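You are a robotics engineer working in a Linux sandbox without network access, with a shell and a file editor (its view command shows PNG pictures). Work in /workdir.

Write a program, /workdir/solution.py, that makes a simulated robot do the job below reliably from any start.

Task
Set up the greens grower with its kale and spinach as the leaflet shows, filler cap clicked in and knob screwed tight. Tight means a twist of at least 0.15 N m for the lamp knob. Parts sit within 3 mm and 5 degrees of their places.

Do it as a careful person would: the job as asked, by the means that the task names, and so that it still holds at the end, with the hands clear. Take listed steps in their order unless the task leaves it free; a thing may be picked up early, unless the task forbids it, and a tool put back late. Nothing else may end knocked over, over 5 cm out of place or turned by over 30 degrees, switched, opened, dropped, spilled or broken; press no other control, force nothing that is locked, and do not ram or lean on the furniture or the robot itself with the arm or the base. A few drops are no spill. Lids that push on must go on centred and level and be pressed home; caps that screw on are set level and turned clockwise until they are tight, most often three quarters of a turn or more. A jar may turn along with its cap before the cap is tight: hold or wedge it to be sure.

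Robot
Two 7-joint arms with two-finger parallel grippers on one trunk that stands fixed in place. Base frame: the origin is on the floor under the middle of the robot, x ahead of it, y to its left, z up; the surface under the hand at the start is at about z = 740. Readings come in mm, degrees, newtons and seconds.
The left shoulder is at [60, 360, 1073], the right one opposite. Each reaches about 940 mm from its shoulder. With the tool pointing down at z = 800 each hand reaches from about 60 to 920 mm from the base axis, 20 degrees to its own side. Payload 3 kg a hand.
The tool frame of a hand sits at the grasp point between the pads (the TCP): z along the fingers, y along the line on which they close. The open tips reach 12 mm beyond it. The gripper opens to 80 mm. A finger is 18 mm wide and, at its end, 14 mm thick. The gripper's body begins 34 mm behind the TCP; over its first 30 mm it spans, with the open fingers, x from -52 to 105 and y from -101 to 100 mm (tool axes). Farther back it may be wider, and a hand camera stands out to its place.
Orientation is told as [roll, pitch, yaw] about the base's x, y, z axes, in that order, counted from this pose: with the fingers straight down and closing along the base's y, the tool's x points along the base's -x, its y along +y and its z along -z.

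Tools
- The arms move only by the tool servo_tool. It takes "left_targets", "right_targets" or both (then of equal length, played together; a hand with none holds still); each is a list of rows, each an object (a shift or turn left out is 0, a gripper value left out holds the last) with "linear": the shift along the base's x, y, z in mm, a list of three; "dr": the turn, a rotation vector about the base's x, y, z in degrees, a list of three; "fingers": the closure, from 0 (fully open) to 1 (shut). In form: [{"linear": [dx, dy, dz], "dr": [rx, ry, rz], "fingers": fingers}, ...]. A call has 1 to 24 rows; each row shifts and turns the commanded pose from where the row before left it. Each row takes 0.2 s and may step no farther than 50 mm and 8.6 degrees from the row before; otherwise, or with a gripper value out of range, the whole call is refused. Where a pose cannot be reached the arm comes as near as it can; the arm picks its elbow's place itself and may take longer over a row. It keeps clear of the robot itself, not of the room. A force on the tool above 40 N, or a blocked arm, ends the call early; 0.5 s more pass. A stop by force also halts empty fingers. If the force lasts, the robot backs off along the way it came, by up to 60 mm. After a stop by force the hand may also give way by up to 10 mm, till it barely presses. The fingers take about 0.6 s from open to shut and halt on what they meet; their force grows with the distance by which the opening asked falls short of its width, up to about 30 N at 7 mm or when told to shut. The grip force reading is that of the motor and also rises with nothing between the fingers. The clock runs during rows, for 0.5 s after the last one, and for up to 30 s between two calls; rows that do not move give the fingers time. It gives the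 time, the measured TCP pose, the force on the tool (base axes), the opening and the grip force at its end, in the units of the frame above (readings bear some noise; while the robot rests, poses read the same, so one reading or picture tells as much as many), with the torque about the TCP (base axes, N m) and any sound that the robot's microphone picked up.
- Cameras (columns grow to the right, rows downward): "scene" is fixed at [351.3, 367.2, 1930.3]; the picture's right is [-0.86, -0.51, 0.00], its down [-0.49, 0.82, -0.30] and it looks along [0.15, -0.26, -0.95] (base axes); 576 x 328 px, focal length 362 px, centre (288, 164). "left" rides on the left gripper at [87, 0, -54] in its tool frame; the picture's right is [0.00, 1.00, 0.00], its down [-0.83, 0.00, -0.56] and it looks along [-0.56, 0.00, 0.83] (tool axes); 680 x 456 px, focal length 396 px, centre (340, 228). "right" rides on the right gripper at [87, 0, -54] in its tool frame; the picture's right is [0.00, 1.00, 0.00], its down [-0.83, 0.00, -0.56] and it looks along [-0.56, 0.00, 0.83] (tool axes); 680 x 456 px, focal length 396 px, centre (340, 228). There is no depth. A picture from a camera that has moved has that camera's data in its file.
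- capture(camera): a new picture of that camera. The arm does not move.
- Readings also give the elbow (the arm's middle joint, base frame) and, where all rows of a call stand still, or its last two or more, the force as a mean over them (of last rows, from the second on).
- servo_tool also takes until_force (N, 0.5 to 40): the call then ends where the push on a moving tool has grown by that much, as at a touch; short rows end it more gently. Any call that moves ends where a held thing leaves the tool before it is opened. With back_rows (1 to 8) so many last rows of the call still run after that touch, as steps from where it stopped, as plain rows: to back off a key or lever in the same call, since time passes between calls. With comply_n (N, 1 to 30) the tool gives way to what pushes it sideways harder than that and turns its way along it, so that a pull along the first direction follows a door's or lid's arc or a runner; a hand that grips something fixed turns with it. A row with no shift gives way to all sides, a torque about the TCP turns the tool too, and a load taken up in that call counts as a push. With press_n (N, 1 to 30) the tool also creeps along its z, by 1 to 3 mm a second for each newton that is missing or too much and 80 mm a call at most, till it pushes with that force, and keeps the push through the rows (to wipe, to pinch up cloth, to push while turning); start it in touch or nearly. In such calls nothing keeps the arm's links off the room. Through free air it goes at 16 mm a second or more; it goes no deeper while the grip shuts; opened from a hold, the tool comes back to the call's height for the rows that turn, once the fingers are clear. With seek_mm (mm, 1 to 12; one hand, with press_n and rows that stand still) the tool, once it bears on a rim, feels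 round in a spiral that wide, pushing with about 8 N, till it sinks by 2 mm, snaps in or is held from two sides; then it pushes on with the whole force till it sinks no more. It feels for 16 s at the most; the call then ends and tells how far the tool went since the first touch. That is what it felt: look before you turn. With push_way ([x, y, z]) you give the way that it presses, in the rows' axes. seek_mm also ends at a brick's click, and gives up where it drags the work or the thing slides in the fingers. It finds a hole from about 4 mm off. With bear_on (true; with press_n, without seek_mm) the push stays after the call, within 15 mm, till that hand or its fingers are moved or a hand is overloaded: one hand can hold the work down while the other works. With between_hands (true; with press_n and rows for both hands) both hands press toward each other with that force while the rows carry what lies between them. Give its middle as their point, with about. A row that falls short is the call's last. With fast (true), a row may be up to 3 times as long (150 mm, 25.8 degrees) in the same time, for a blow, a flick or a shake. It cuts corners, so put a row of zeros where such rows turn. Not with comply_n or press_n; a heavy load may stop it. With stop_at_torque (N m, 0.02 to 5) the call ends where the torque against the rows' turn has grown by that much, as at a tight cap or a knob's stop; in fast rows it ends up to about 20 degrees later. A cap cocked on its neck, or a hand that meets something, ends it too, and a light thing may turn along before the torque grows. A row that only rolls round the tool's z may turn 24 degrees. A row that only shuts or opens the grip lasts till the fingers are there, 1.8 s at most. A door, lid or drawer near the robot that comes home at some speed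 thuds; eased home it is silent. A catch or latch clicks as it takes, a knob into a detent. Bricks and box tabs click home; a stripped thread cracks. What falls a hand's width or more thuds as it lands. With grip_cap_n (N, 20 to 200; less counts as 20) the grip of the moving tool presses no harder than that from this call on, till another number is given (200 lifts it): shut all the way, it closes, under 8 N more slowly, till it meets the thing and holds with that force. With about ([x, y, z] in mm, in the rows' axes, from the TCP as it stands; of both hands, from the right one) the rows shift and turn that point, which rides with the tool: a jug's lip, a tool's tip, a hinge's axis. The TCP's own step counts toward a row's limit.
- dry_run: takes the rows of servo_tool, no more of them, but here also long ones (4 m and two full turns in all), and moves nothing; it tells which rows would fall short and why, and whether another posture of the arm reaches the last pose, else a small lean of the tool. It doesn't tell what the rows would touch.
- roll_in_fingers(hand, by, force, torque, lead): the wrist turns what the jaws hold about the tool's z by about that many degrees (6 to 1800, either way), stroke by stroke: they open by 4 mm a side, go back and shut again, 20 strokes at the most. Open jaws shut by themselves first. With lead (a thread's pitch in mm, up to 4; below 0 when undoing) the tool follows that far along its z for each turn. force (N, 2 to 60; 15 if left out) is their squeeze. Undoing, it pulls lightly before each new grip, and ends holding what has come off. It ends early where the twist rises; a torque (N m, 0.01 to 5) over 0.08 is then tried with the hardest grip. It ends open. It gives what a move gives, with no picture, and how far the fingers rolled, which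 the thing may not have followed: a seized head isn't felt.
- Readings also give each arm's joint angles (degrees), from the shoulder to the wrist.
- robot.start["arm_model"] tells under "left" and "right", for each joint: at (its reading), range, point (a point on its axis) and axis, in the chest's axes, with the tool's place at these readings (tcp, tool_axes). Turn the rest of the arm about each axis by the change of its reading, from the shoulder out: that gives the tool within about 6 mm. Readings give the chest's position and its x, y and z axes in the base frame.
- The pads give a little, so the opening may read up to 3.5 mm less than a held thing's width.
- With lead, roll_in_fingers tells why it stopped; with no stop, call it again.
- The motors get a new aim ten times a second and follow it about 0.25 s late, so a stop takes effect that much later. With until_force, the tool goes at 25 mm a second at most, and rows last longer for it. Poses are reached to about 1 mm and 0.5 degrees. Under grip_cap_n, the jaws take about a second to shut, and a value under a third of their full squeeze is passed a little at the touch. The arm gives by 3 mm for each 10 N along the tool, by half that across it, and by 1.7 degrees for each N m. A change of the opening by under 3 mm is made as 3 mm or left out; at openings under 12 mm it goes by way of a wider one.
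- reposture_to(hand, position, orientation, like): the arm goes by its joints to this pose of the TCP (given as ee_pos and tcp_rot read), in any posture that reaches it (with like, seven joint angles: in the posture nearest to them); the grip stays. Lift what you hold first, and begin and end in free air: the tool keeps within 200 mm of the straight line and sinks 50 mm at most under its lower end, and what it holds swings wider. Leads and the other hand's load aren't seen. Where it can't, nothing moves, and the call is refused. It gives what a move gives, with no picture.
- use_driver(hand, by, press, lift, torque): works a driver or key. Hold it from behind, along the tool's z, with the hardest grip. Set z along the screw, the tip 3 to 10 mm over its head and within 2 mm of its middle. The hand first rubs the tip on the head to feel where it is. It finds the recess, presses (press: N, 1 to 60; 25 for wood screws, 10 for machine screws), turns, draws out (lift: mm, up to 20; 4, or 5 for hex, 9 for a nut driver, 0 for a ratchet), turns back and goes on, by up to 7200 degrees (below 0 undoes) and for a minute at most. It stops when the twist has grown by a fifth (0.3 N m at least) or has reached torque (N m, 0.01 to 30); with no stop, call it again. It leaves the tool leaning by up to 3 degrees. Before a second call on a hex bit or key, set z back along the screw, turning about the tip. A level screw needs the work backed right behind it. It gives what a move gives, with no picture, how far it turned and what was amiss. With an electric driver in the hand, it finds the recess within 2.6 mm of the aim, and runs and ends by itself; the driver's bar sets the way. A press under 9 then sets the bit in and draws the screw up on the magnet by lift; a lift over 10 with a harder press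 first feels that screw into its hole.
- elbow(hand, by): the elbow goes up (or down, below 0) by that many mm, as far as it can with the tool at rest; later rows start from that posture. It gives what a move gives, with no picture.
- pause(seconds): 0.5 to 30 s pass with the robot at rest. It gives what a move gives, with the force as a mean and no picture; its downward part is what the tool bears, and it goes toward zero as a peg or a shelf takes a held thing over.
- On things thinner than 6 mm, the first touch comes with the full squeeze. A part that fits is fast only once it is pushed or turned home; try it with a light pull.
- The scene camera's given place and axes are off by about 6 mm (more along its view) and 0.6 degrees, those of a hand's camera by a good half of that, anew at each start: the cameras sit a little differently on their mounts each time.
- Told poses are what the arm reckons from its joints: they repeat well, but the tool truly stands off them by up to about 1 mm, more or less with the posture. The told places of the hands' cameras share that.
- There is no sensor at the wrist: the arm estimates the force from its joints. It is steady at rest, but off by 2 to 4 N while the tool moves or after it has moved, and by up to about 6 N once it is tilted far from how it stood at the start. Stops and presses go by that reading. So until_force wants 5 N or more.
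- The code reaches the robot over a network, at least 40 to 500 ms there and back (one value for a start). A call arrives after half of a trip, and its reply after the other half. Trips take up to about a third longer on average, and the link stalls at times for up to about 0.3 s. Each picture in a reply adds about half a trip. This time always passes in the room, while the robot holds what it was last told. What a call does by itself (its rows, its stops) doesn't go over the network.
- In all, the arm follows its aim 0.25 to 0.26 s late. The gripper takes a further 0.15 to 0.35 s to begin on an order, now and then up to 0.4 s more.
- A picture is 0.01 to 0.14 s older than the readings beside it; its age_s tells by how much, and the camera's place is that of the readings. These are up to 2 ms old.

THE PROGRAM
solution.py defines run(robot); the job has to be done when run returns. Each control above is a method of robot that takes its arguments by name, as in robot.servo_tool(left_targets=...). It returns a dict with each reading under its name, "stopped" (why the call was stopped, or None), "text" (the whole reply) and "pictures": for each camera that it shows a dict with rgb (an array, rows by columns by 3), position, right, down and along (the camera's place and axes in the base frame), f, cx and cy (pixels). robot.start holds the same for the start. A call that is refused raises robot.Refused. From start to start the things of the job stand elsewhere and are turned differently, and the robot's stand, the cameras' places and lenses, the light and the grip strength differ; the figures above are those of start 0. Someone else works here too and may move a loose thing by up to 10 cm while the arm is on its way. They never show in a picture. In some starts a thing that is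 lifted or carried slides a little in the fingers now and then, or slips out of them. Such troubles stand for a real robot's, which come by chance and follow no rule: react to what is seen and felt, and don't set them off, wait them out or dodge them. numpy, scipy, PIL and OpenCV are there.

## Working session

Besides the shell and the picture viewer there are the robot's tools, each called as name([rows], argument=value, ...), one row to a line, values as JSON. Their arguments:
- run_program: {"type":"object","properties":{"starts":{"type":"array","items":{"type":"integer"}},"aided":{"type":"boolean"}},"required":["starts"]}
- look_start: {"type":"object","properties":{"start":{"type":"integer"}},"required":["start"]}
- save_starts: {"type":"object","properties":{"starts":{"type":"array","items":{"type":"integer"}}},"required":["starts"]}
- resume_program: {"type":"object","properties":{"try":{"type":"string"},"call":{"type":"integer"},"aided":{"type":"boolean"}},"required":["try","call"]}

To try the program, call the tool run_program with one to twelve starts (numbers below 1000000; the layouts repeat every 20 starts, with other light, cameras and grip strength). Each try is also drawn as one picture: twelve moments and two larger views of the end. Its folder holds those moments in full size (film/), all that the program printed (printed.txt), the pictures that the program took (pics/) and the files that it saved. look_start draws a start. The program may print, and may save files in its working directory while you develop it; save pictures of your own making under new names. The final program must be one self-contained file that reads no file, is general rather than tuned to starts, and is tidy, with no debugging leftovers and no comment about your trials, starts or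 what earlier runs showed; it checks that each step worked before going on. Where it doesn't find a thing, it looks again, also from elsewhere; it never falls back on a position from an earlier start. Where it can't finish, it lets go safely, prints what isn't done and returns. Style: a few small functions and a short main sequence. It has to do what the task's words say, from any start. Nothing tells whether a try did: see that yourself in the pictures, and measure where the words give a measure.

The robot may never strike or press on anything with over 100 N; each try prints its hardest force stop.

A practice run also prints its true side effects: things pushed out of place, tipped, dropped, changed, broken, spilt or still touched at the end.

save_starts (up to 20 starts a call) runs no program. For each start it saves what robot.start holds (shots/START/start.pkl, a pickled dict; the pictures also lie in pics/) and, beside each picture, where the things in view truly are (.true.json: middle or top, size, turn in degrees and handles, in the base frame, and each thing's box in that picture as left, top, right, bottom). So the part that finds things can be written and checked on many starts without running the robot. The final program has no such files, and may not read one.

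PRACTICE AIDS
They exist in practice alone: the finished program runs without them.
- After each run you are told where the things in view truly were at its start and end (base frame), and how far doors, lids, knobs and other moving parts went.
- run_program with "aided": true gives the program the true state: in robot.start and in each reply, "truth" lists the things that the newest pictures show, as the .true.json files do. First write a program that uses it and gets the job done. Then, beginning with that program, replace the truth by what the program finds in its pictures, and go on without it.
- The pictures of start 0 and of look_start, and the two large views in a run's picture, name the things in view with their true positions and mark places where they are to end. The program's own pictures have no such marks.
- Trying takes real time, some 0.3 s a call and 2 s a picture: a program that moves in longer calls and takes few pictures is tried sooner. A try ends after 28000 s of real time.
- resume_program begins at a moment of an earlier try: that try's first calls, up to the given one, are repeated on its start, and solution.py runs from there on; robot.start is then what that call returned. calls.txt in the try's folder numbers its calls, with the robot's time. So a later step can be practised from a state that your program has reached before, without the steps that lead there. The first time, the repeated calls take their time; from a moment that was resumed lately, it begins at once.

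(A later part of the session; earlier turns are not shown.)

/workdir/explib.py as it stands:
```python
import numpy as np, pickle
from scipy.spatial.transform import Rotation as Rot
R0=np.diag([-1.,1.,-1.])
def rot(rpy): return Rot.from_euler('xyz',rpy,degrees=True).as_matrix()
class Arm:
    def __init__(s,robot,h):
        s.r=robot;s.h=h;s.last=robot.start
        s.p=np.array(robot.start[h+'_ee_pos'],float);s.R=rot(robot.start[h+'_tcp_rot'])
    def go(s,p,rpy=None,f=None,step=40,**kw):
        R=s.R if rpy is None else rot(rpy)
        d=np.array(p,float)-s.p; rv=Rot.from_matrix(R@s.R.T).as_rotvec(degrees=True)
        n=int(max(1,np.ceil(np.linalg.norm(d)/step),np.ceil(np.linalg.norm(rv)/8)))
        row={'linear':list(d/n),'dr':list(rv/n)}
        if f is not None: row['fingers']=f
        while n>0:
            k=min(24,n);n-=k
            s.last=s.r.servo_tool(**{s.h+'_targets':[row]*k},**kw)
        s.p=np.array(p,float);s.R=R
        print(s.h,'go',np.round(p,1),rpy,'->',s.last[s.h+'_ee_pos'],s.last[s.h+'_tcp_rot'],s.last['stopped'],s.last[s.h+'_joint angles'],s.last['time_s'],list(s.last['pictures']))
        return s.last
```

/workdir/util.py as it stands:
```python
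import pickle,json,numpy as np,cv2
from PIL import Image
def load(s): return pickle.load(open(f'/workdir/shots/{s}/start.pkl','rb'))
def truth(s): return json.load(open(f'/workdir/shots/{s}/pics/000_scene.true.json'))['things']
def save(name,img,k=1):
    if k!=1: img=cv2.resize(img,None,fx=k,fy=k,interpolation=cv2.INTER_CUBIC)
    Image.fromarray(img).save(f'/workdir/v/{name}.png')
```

View /workdir/v/leafz.png

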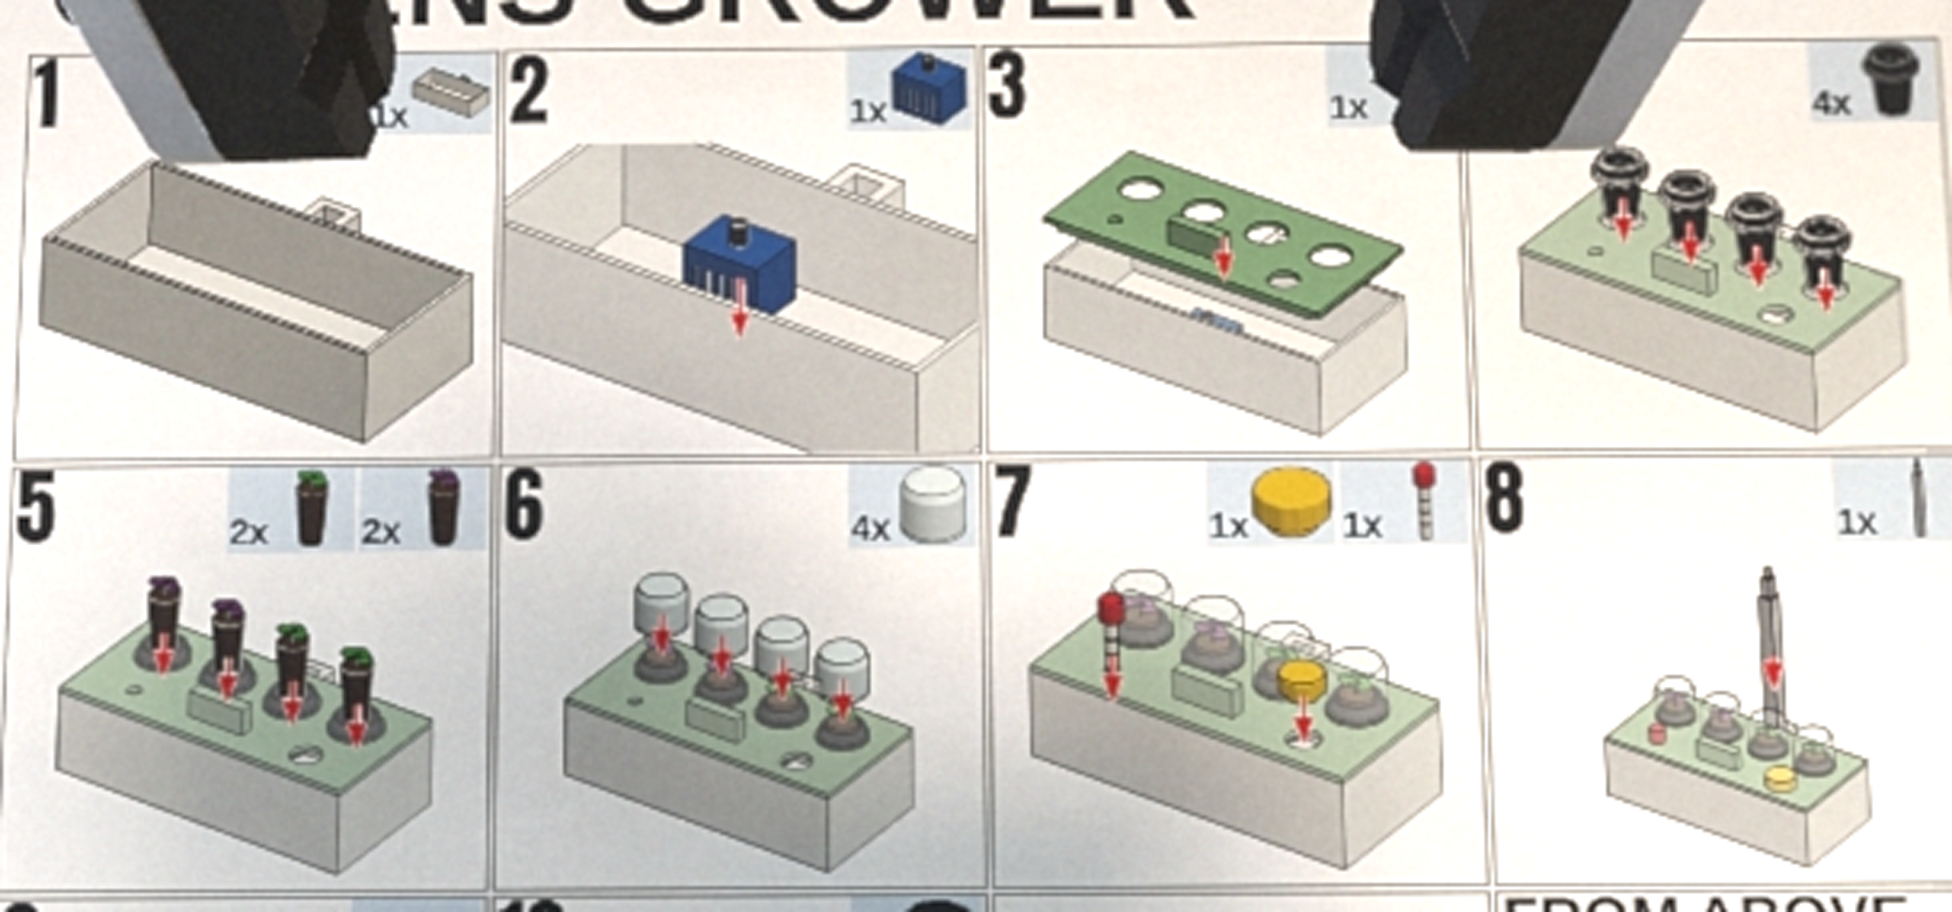

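View /workdir/runs/002_start0/film.png

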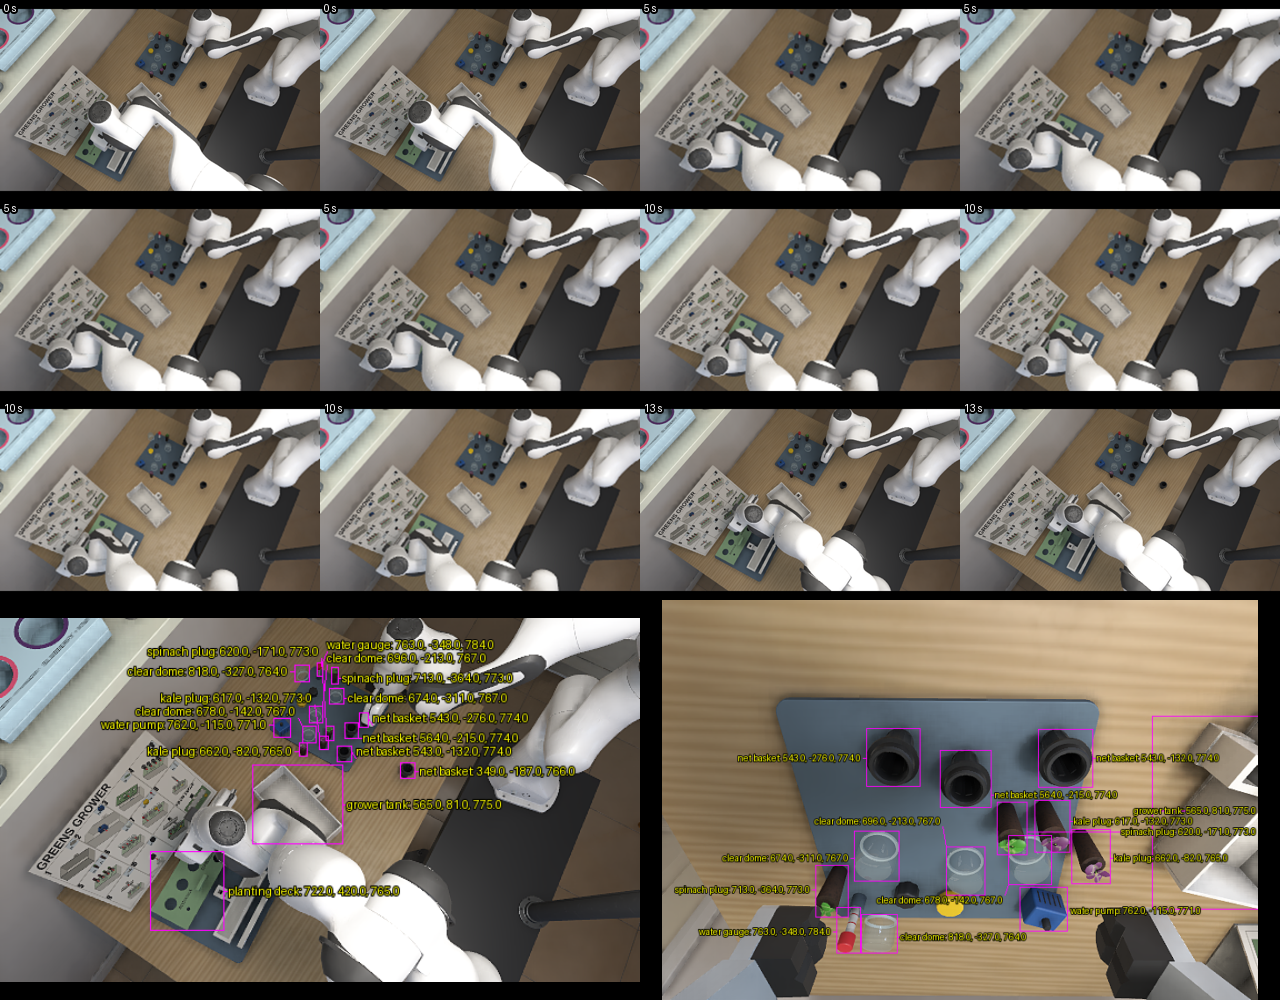

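```bash
cd /workdir; python3 -c "
from util import *
for cam in ('left','right'):
  rows=[]
  for r in range(5):
    rows.append(np.hstack([load(r*4+c)['pictures'][cam]['rgb'][::-1,::-1] for c in range(4)]))
  save(f'all_{cam}',cv2.resize(np.vstack(rows),None,fx=.72,fy=.72,interpolation=cv2.INTER_AREA))
"
```

```text
(no output)
```

View /workdir/v/all_left.png

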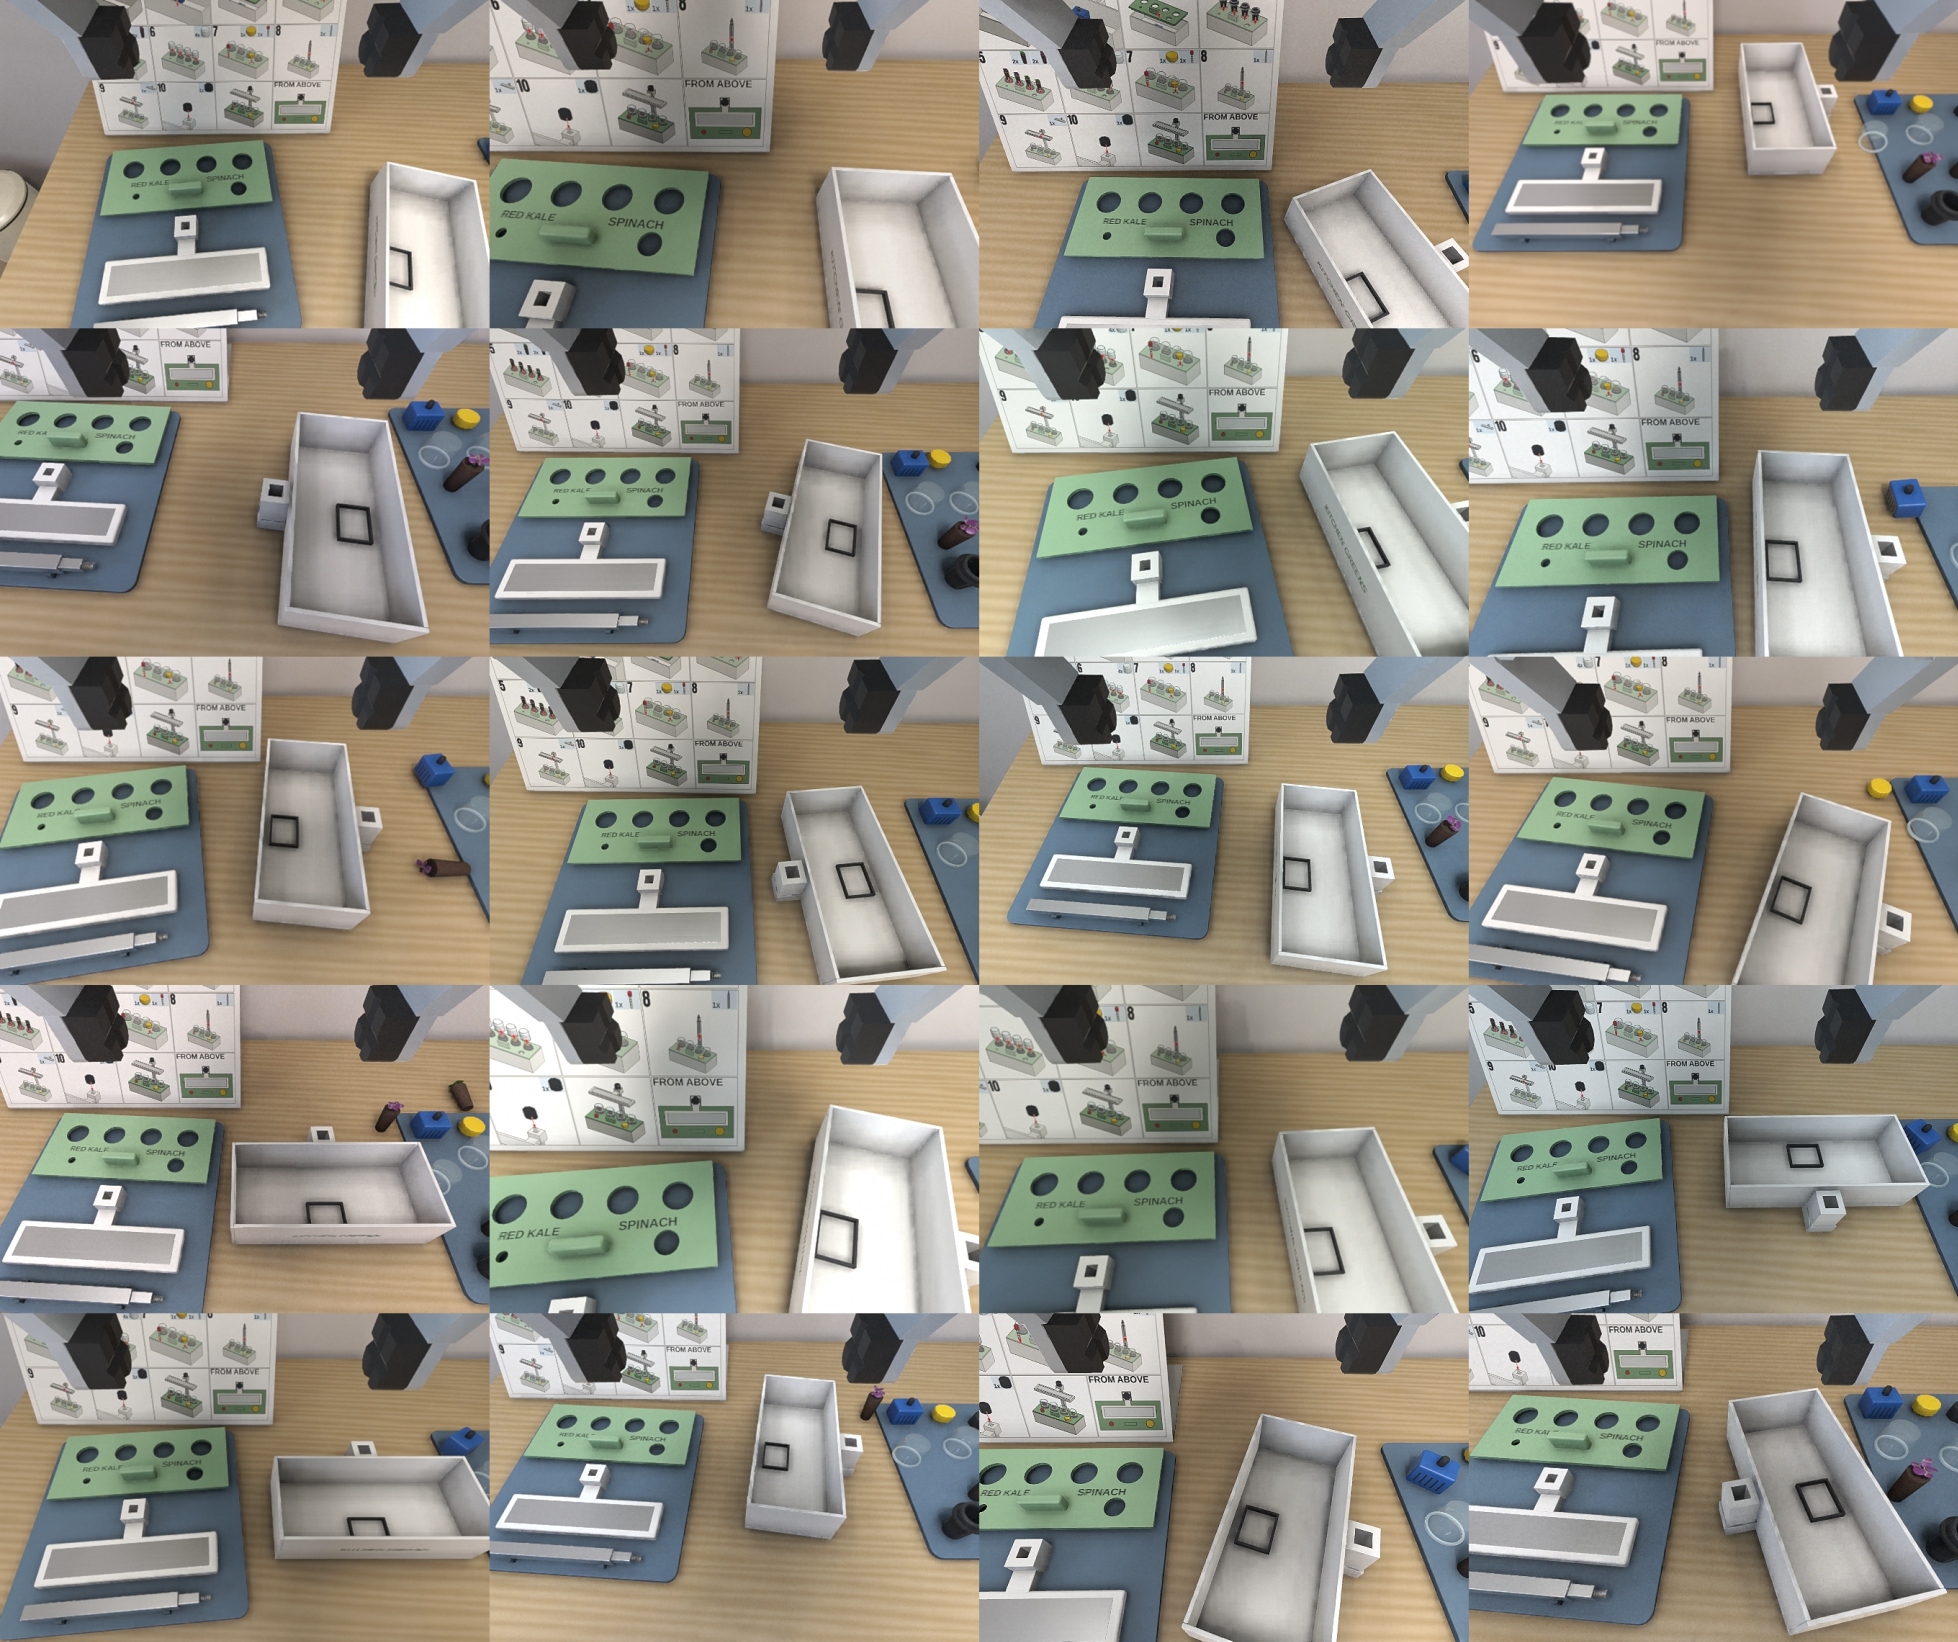

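View /workdir/v/all_right.png

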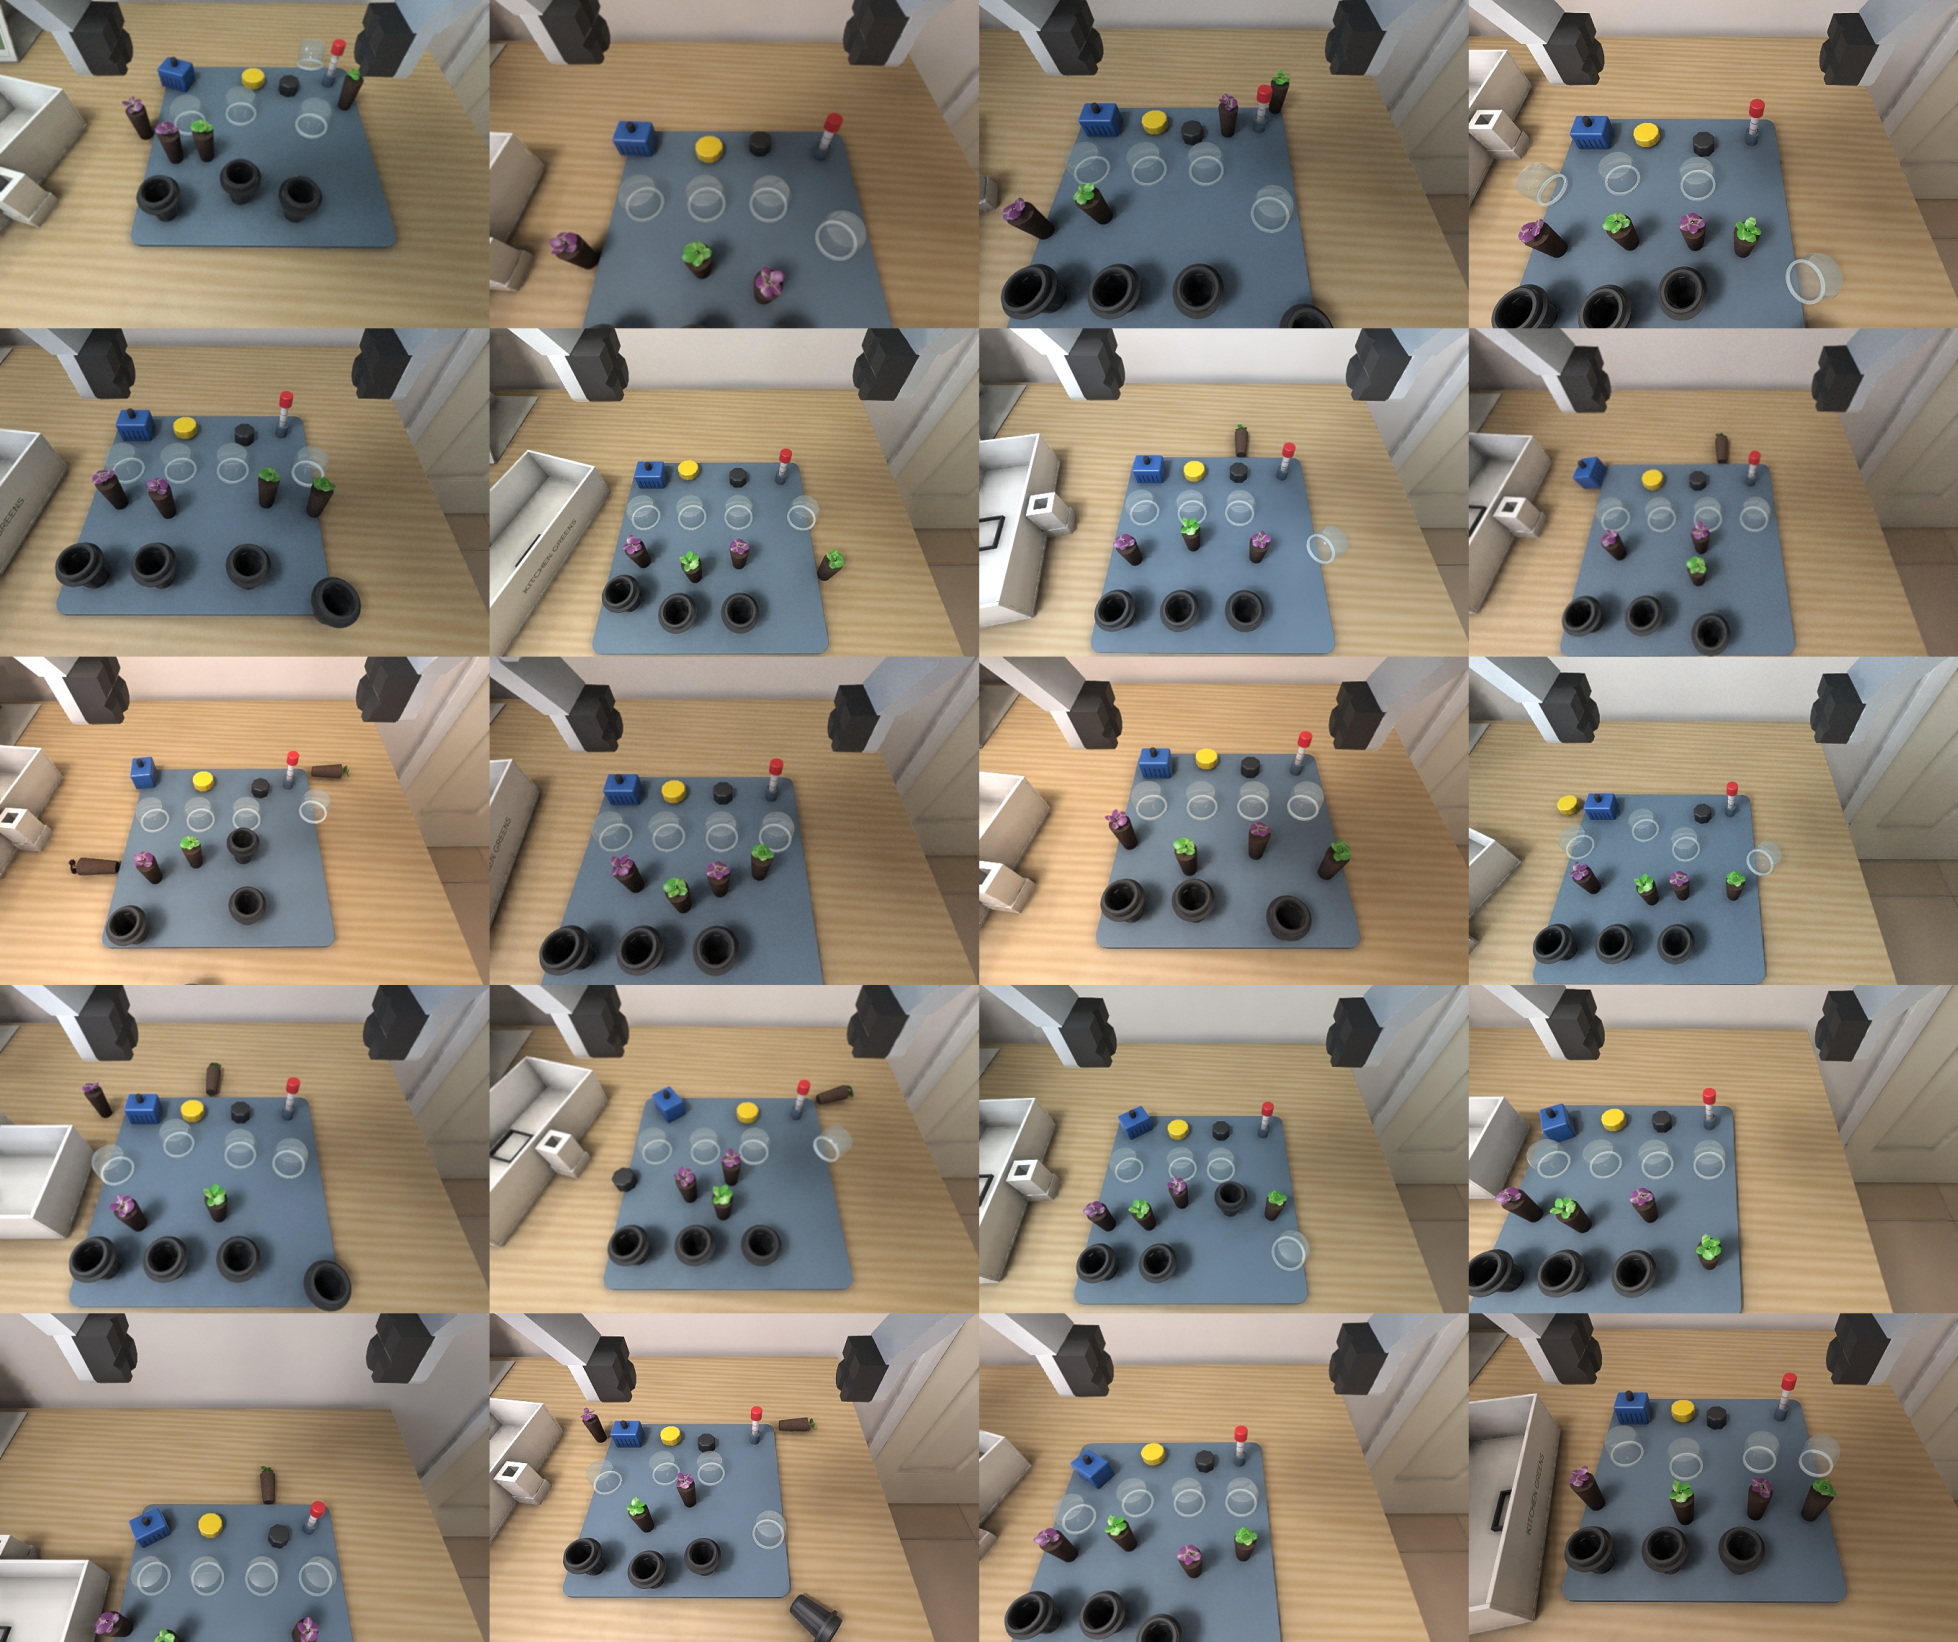

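```bash
cd /workdir; cat >> explib.py <<'E'
CAM=np.array([87.,0,-54]); AX=np.array([-.5606,0,.8281])
def view(arm,pt,dist,yaw,pitch,roll=0):
    R=rot([roll,pitch,yaw])@R0
    p=np.array(pt,float)-R@AX*dist-R@CAM
    arm.go(p,[roll,pitch,yaw])
    return arm.r.capture(camera=arm.h)
E
cat explib.py > solution.py; cat >> solution.py <<'E'
def run(robot):
    L=Arm(robot,'left');Rr=Arm(robot,'right')
    Rr.go([400,-450,1050],[0,0,0])
    T=[565,81,790]
    for yaw,pitch,d in ((0,0,330),(0,30,330),(-60,20,300),(-110,20,300),(-170,10,300),(-90,0,300),(-30,-10,300),(40,20,300)):
        view(L,T,d,yaw,pitch)
    S=[565-21,81-75,800]
    for yaw,pitch,d in ((40,0,200),(0,25,180),(-60,10,200),(-90,25,180)):
        view(L,S,d,yaw,pitch)
    L.go([600,300,1000],[0,0,-40])
    D=[722,420,760]
    for yaw,pitch,d in ((0,0,280),(0,25,280),(-60,0,260),(50,0,260),(0,-25,300)):
        view(L,D,d,yaw,pitch)
    D=[600,410,760]
    for yaw,pitch,d in ((0,0,280),(0,30,300),(-80,0,300),(80,0,300),(0,-25,330)):
        view(L,D,d,yaw,pitch)
    for pt,yaw,pitch,d in (([640,410,770],0,25,170),([640,410,770],80,-15,220),([520,310,765],0,25,170),([520,310,765],70,-15,220),([520,500,765],-70,-15,220),([520,500,765],0,25,170)):
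        view(L,pt,d,yaw,pitch)
    L.go([450,300,1000],[0,0,0])
    # look at each other's hand
    L.go([450,160,1000],[0,-56,-90]); Rr.go([450,-160,950],[0,0,0]); robot.capture(camera='left')
    Rr.go([450,-160,950],[0,0,90]); robot.capture(camera='left')
    Rr.go([450,-160,950],[0,0,170]); robot.capture(camera='left')
    Rr.go([450,-60,950],[0,0,170],f=0.7); robot.capture(camera='left')
    Rr.go([450,-60,950],[0,0,90],f=0.7); robot.capture(camera='left')
    Rr.go([450,-60,950],[0,0,0],f=0.7); robot.capture(camera='left')
E
```

```text
(no output)
```

run_program(starts=[0])

```text
start 0: the program ran to its end; ended at 99 s after 72 calls; force stops 0; side effects: none; picture: runs/003_start0/film.png
truly, at the start (base frame, mm): grower tank middle [565.0, 81.0, 775.0], turned 164.0 degrees; water pump middle [762.0, -115.0, 771.0], turned -111.0 degrees; planting deck middle [722.0, 420.0, 765.0], turned -85.0 degrees; net basket middle [543.0, -132.0, 774.0], turned -90.0 degrees; kale plug middle [662.0, -82.0, 765.0], turned 172.0 degrees; clear dome middle [678.0, -142.0, 767.0], turned -127.0 degrees; net basket middle [564.0, -215.0, 774.0], turned 15.0 degrees; kale plug middle [617.0, -132.0, 773.0], turned -90.0 degrees; clear dome middle [696.0, -213.0, 767.0], turned -76.0 degrees; net basket middle [543.0, -276.0, 774.0], turned -90.0 degrees; spinach plug middle [713.0, -364.0, 773.0], turned 5.0 degrees; clear dome middle [674.0, -311.0, 767.0], turned 98.0 degrees; net basket middle [349.0, -187.0, 766.0], turned -85.0 degrees; spinach plug middle [620.0, -171.0, 773.0], turned -93.0 degrees; clear dome middle [818.0, -327.0, 764.0], turned -176.0 degrees; water gauge middle [763.0, -348.0, 784.0], turned -90.0 degrees
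truly, at the end (base frame, mm): grower tank middle [565.0, 81.0, 775.0], turned 164.0 degrees; water pump middle [762.0, -115.0, 771.0], turned -111.0 degrees; planting deck middle [722.0, 420.0, 765.0], turned -85.0 degrees; net basket middle [543.0, -132.0, 774.0], turned -90.0 degrees; kale plug middle [662.0, -82.0, 765.0], turned 172.0 degrees; clear dome middle [678.0, -142.0, 767.0], turned -127.0 degrees; net basket middle [564.0, -215.0, 774.0], turned 15.0 degrees; kale plug middle [617.0, -132.0, 773.0], turned -90.0 degrees; clear dome middle [696.0, -213.0, 767.0], turned -76.0 degrees; net basket middle [543.0, -276.0, 774.0], turned -90.0 degrees; spinach plug middle [713.0, -364.0, 773.0], turned 5.0 degrees; clear dome middle [674.0, -311.0, 767.0], turned 98.0 degrees; net basket middle [349.0, -187.0, 766.0], turned -85.0 degrees; spinach plug middle [620.0, -171.0, 773.0], turned -93.0 degrees; clear dome middle [818.0, -327.0, 764.0], turned -176.0 degrees; water gauge middle [763.0, -348.0, 784.0], turned -90.0 degrees
1 []
left go [626.9 410.  969. ] [0, 30, 0] -> [626.7, 413.1, 968.8] [-0.1, 30.0, -0.3] None [-37.1, 35.0, 40.8, 90.9, -19.9, 93.1, 8.5] 46.6 []
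left go [585.9 489.9 954.4] [0, 0, -80] -> [585.8, 493.5, 954.4] [0.2, 0.0, -80.5] None [-76.8, 17.4, 63.9, 126.6, -21.4, 47.3, -79.7] 49.5 []
left go [585.9 330.1 954.4] [0, 0, 80] -> [586.1, 333.8, 954.7] [-0.1, 0.0, 79.9] None [-43.3, 7.9, 46.4, 130.4, -8.2, 44.4, 88.6] 54.4 []
left go [418.5 410.  917.3] [0, -25, 0] -> [418.4, 413.9, 917.5] [0.2, -25.1, -0.2] None [6.1, -16.9, -4.2, 173.8, 45.3, -3.0, -44.0] 57.5 []
left go [669.1 410.  852.2] [0, 25, 0] -> [669.2, 413.4, 851.8] [-0.2, 25.3, -0.2] None [-19.3, 43.1, 18.7, 87.5, -14.0, 77.3, 3.5] 59.6 []
left go [628.1 342.8 884.4] [0, -15, 80] -> [628.2, 347.4, 883.5] [0.0, -15.0, 80.0] None [3.3, 19.1, 0.4, 123.7, -24.8, 38.3, 103.4] 63.4 []
left go [549.1 310.  847.2] [0, 25, 0] -> [549.0, 314.0, 846.3] [0.0, 25.0, -0.5] None [-14.2, 25.0, 19.5, 119.5, -6.8, 62.0, 9.5] 66.3 []
left go [496.7 245.8 879.4] [0, -15, 70] -> [497.4, 249.9, 878.6] [-0.2, -15.0, 70.2] None [5.2, 4.7, 10.9, 146.0, -31.1, 32.0, 113.1] 69.0 []
left go [496.7 564.2 879.4] [0, -15, -70] -> [496.9, 568.9, 878.3] [0.0, -15.2, -70.1] None [-30.9, 9.8, 2.5, 138.0, 24.7, 37.1, -119.1] 73.3 []
left go [549.1 500.  847.2] [0, 25, 0] -> [549.1, 504.1, 846.4] [0.5, 25.1, 0.0] None [-8.5, 26.0, -6.2, 116.0, -4.4, 62.4, -11.9] 76.0 []
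left go [ 450  300 1000] [0, 0, 0] -> [449.7, 304.6, 998.7] [0.5, 0.1, -0.2] None [3.1, -21.3, 5.2, 152.5, 1.9, 48.8, 6.5] 78.3 []
left go [ 450  160 1000] [0, -56, -90] -> [449.2, 164.3, 999.6] [0.7, -56.1, -90.4] None [61.7, -19.8, -49.9, 152.7, 62.3, 45.7, -126.0] 81.4 []
right go [ 450 -160  950] [0, 0, 0] -> [449.7, -160.4, 949.8] [0.0, 0.0, 0.0] None [15.0, -7.9, 12.3, 147.6, 2.6, 40.1, 25.2] 84.4 []
right go [ 450 -160  950] [0, 0, 90] -> [449.9, -160.7, 949.7] [0.1, 0.1, 90.4] None [21.6, -7.7, 5.6, 147.5, 1.2, 40.3, -64.1] 87.5 []
right go [ 450 -160  950] [0, 0, 170] -> [449.9, -160.6, 949.8] [0.2, 0.1, 170.3] None [27.3, -7.7, -0.2, 147.6, -0.3, 40.1, -142.9] 90.4 []
right go [450 -60 950] [0, 0, 170] -> [449.1, -61.0, 949.8] [0.0, -0.2, 169.9] None [31.9, 0.6, 5.6, 137.6, 0.1, 42.0, -132.5] 92.2 []
right go [450 -60 950] [0, 0, 90] -> [449.5, -60.3, 949.7] [0.1, -0.2, 90.0] None [31.4, 0.6, 6.1, 137.6, 0.3, 41.7, -52.7] 95.8 []
right go [450 -60 950] [0, 0, 0] -> [449.4, -60.1, 949.8] [0.0, 0.0, -0.1] None [31.1, 0.7, 6.5, 137.5, 0.0, 41.8, 37.7] 98.9 []
```

```bash
cd /workdir; head -22 runs/003_start0/printed.txt | cut -c1-200; cat >> util.py <<'E'
import glob,os
def pics(run,cam='left'):
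    out=[]
    for f in sorted(glob.glob(f'/workdir/runs/{run}/pics/*_{cam}.png')):
        j=json.load(open(f[:-4]+'.json'))
        p={k:(np.array(v,float) if isinstance(v,list) else v) for k,v in j.items()}
        p['rgb']=np.array(Image.open(f).convert('RGB'));p['name']=os.path.basename(f)[:-4];out.append(p)
    return out
def sheet(name,ims,cols=4,k=.72,labels=None):
    ims=[cv2.resize(np.ascontiguousarray(i),None,fx=k,fy=k,interpolation=cv2.INTER_AREA if k<1 else cv2.INTER_CUBIC) for i in ims]
    H=max(i.shape[0] for i in ims);W=max(i.shape[1] for i in ims)
    ims=[np.pad(i,((0,H-i.shape[0]),(0,W-i.shape[1]),(0,0))) for i in ims]
    for n,i in enumerate(ims): cv2.putText(i,str(labels[n] if labels else n),(4,16),0,.55,(255,255,0),2)
    while len(ims)%cols: ims.append(np.zeros_like(ims[0]))
    save(name,np.vstack([np.hstack(ims[i:i+cols]) for i in range(0,len(ims),cols)]))
E
python3 -c "
from util import *
P=pics('003_start0');print(len(P))
sheet('a',[p['rgb'] for p in P[1:29]],5,.58,list(range(1,29)))
sheet('b',[p['rgb'][::-1,::-1] for p in P[29:]],3,.9)
"
```

```text
right go [ 400 -450 1050] [0, 0, 0] -> [399.0, -449.7, 1050.0] [0.2, -0.1, 0.0] None [-1.9, -35.2, -12.6, 154.7, -8.1, 60.0, -8.2] 2.0 []
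left go [ 467.    81.  1009.3] [0, 0, 0] -> [467.3, 80.9, 1009.4] [0.3, 0.0, 0.0] None [13.1, -5.1, 21.2, 133.8, 2.1, 51.1, 32.9] 4.0 []
left go [ 589.8   81.  1028.9] [0, 30, 0] -> [589.9, 81.6, 1029.3] [0.0, 29.9, -0.1] None [10.4, 29.9, 17.1, 82.1, 4.8, 96.0, 26.7] 5.6 []
left go [ 560.1   89.5 1000.5] [0, 20, -60] -> [560.7, 90.6, 1000.2] [-0.1, 20.2, -60.1] None [10.5, 19.2, 23.3, 102.8, -16.5, 78.6, -20.2] 8.2 []
left go [ 568.3   90.2 1000.5] [0, 20, -110] -> [569.0, 90.4, 1000.2] [-0.2, 20.1, -110.1] None [7.7, 13.2, 27.1, 113.6, -28.6, 63.3, -60.6] 10.3 []
left go [610.5  89.  995.6] [0, 10, -170] -> [610.7, 90.3, 995.8] [0.0, 10.1, -170.3] None [-4.5, 14.3, 33.1, 116.4, -19.7, 45.0, -129.9] 12.6 []
left go [565.  162.2 984.4] [0, 0, -90] -> [566.0, 163.8, 984.7] [0.2, 0.0, -89.9] None [-4.1, 5.5, 25.6, 125.9, -3.2, 48.9, -66.4] 15.5 []
left go [466.5 137.9 967.4] [0, -10, -30] -> [467.7, 140.9, 967.0] [0.0, -10.1, -30.1] None [-0.8, -10.5, 30.0, 149.3, 10.7, 30.1, -9.6] 17.8 []
left go [ 557.5   74.7 1000.5] [0, 20, 40] -> [558.2, 77.2, 1001.1] [0.4, 19.9, 40.1] None [-5.7, 15.5, 32.4, 111.3, 10.9, 64.4, 60.8] 20.5 []
left go [524.8 -10.1 911.6] [0, 0, 40] -> [525.8, -8.2, 911.9] [0.1, 0.2, 40.0] None [12.2, 22.0, 27.1, 116.9, -13.9, 44.4, 87.6] 22.0 []
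left go [571.6   6.  892. ] [0, 25, 0] -> [572.4, 9.0, 892.4] [-0.1, 25.1, -0.4] None [3.9, 42.4, 33.9, 89.4, -8.5, 75.3, 37.8] 23.9 []
left go [541.3  10.6 914.3] [0, 10, -60] -> [542.1, 13.2, 914.7] [0.1, 10.2, -60.3] None [-3.0, 31.3, 44.3, 107.8, -28.7, 62.2, -5.0] 26.4 []
left go [544.  -21.6 892. ] [0, 25, -90] -> [545.3, -18.2, 891.9] [-0.1, 25.3, -90.1] None [10.5, 41.3, 40.3, 94.3, -42.9, 78.9, -23.8] 28.1 []
left go [ 600  300 1000] [0, 0, -40] -> [600.3, 301.0, 999.2] [-0.1, 0.2, -40.3] None [-32.0, 5.3, 38.8, 124.5, -4.2, 51.6, -31.0] 31.3 []
left go [652.  420.  937.9] [0, 0, 0] -> [653.1, 422.6, 937.4] [0.1, 0.2, -0.1] None [-33.3, 19.8, 28.6, 115.8, -12.8, 47.5, 2.6] 33.8 []
left go [733.8 420.  950.8] [0, 25, 0] -> [733.9, 421.9, 950.7] [0.0, 24.9, 0.1] None [-17.6, 51.4, 23.0, 58.5, -17.4, 98.2, 2.7] 35.4 []
left go [692.6 470.9 921.3] [0, 0, -60] -> [692.6, 473.3, 921.8] [0.3, 0.2, -60.2] None [-42.9, 31.4, 36.6, 104.8, -23.8, 51.4, -55.4] 37.9 []
left go [684.2 375.  921.3] [0, 0, 50] -> [685.4, 378.2, 921.4] [0.1, 0.2, 50.0] None [-20.1, 24.8, 19.8, 109.4, -10.9, 47.9, 55.4] 41.4 []
left go [566.3 420.  901.9] [0, -25, 0] -> [566.3, 423.4, 902.0] [0.4, -25.0, -0.4] None [-42.1, 8.7, 30.9, 150.0, -15.6, -2.1, 2.9] 43.6 []
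left go [530.  410.  937.9] [0, 0, 0] -> [530.0, 413.0, 937.5] [0.2, 0.0, -0.4] None [-54.6, -1.1, 48.3, 141.5, 1.0, 39.2, -7.5] 45.1 []
left go [626.9 410.  969. ] [0, 30, 0] -> [626.7, 413.1, 968.8] [-0.1, 30.0, -0.3] None [-37.1, 35.0, 40.8, 90.9, -19.9, 93.1, 8.5] 46.6 []
left go [585.9 489.9 954.4] [0, 0, -80] -> [585.8, 493.5, 954.4] [0.2, 0.0, -80.5] None [-76.8, 17.4, 63.9, 126.6, -21.4, 47.3, -79.7] 49.5 []
35
```

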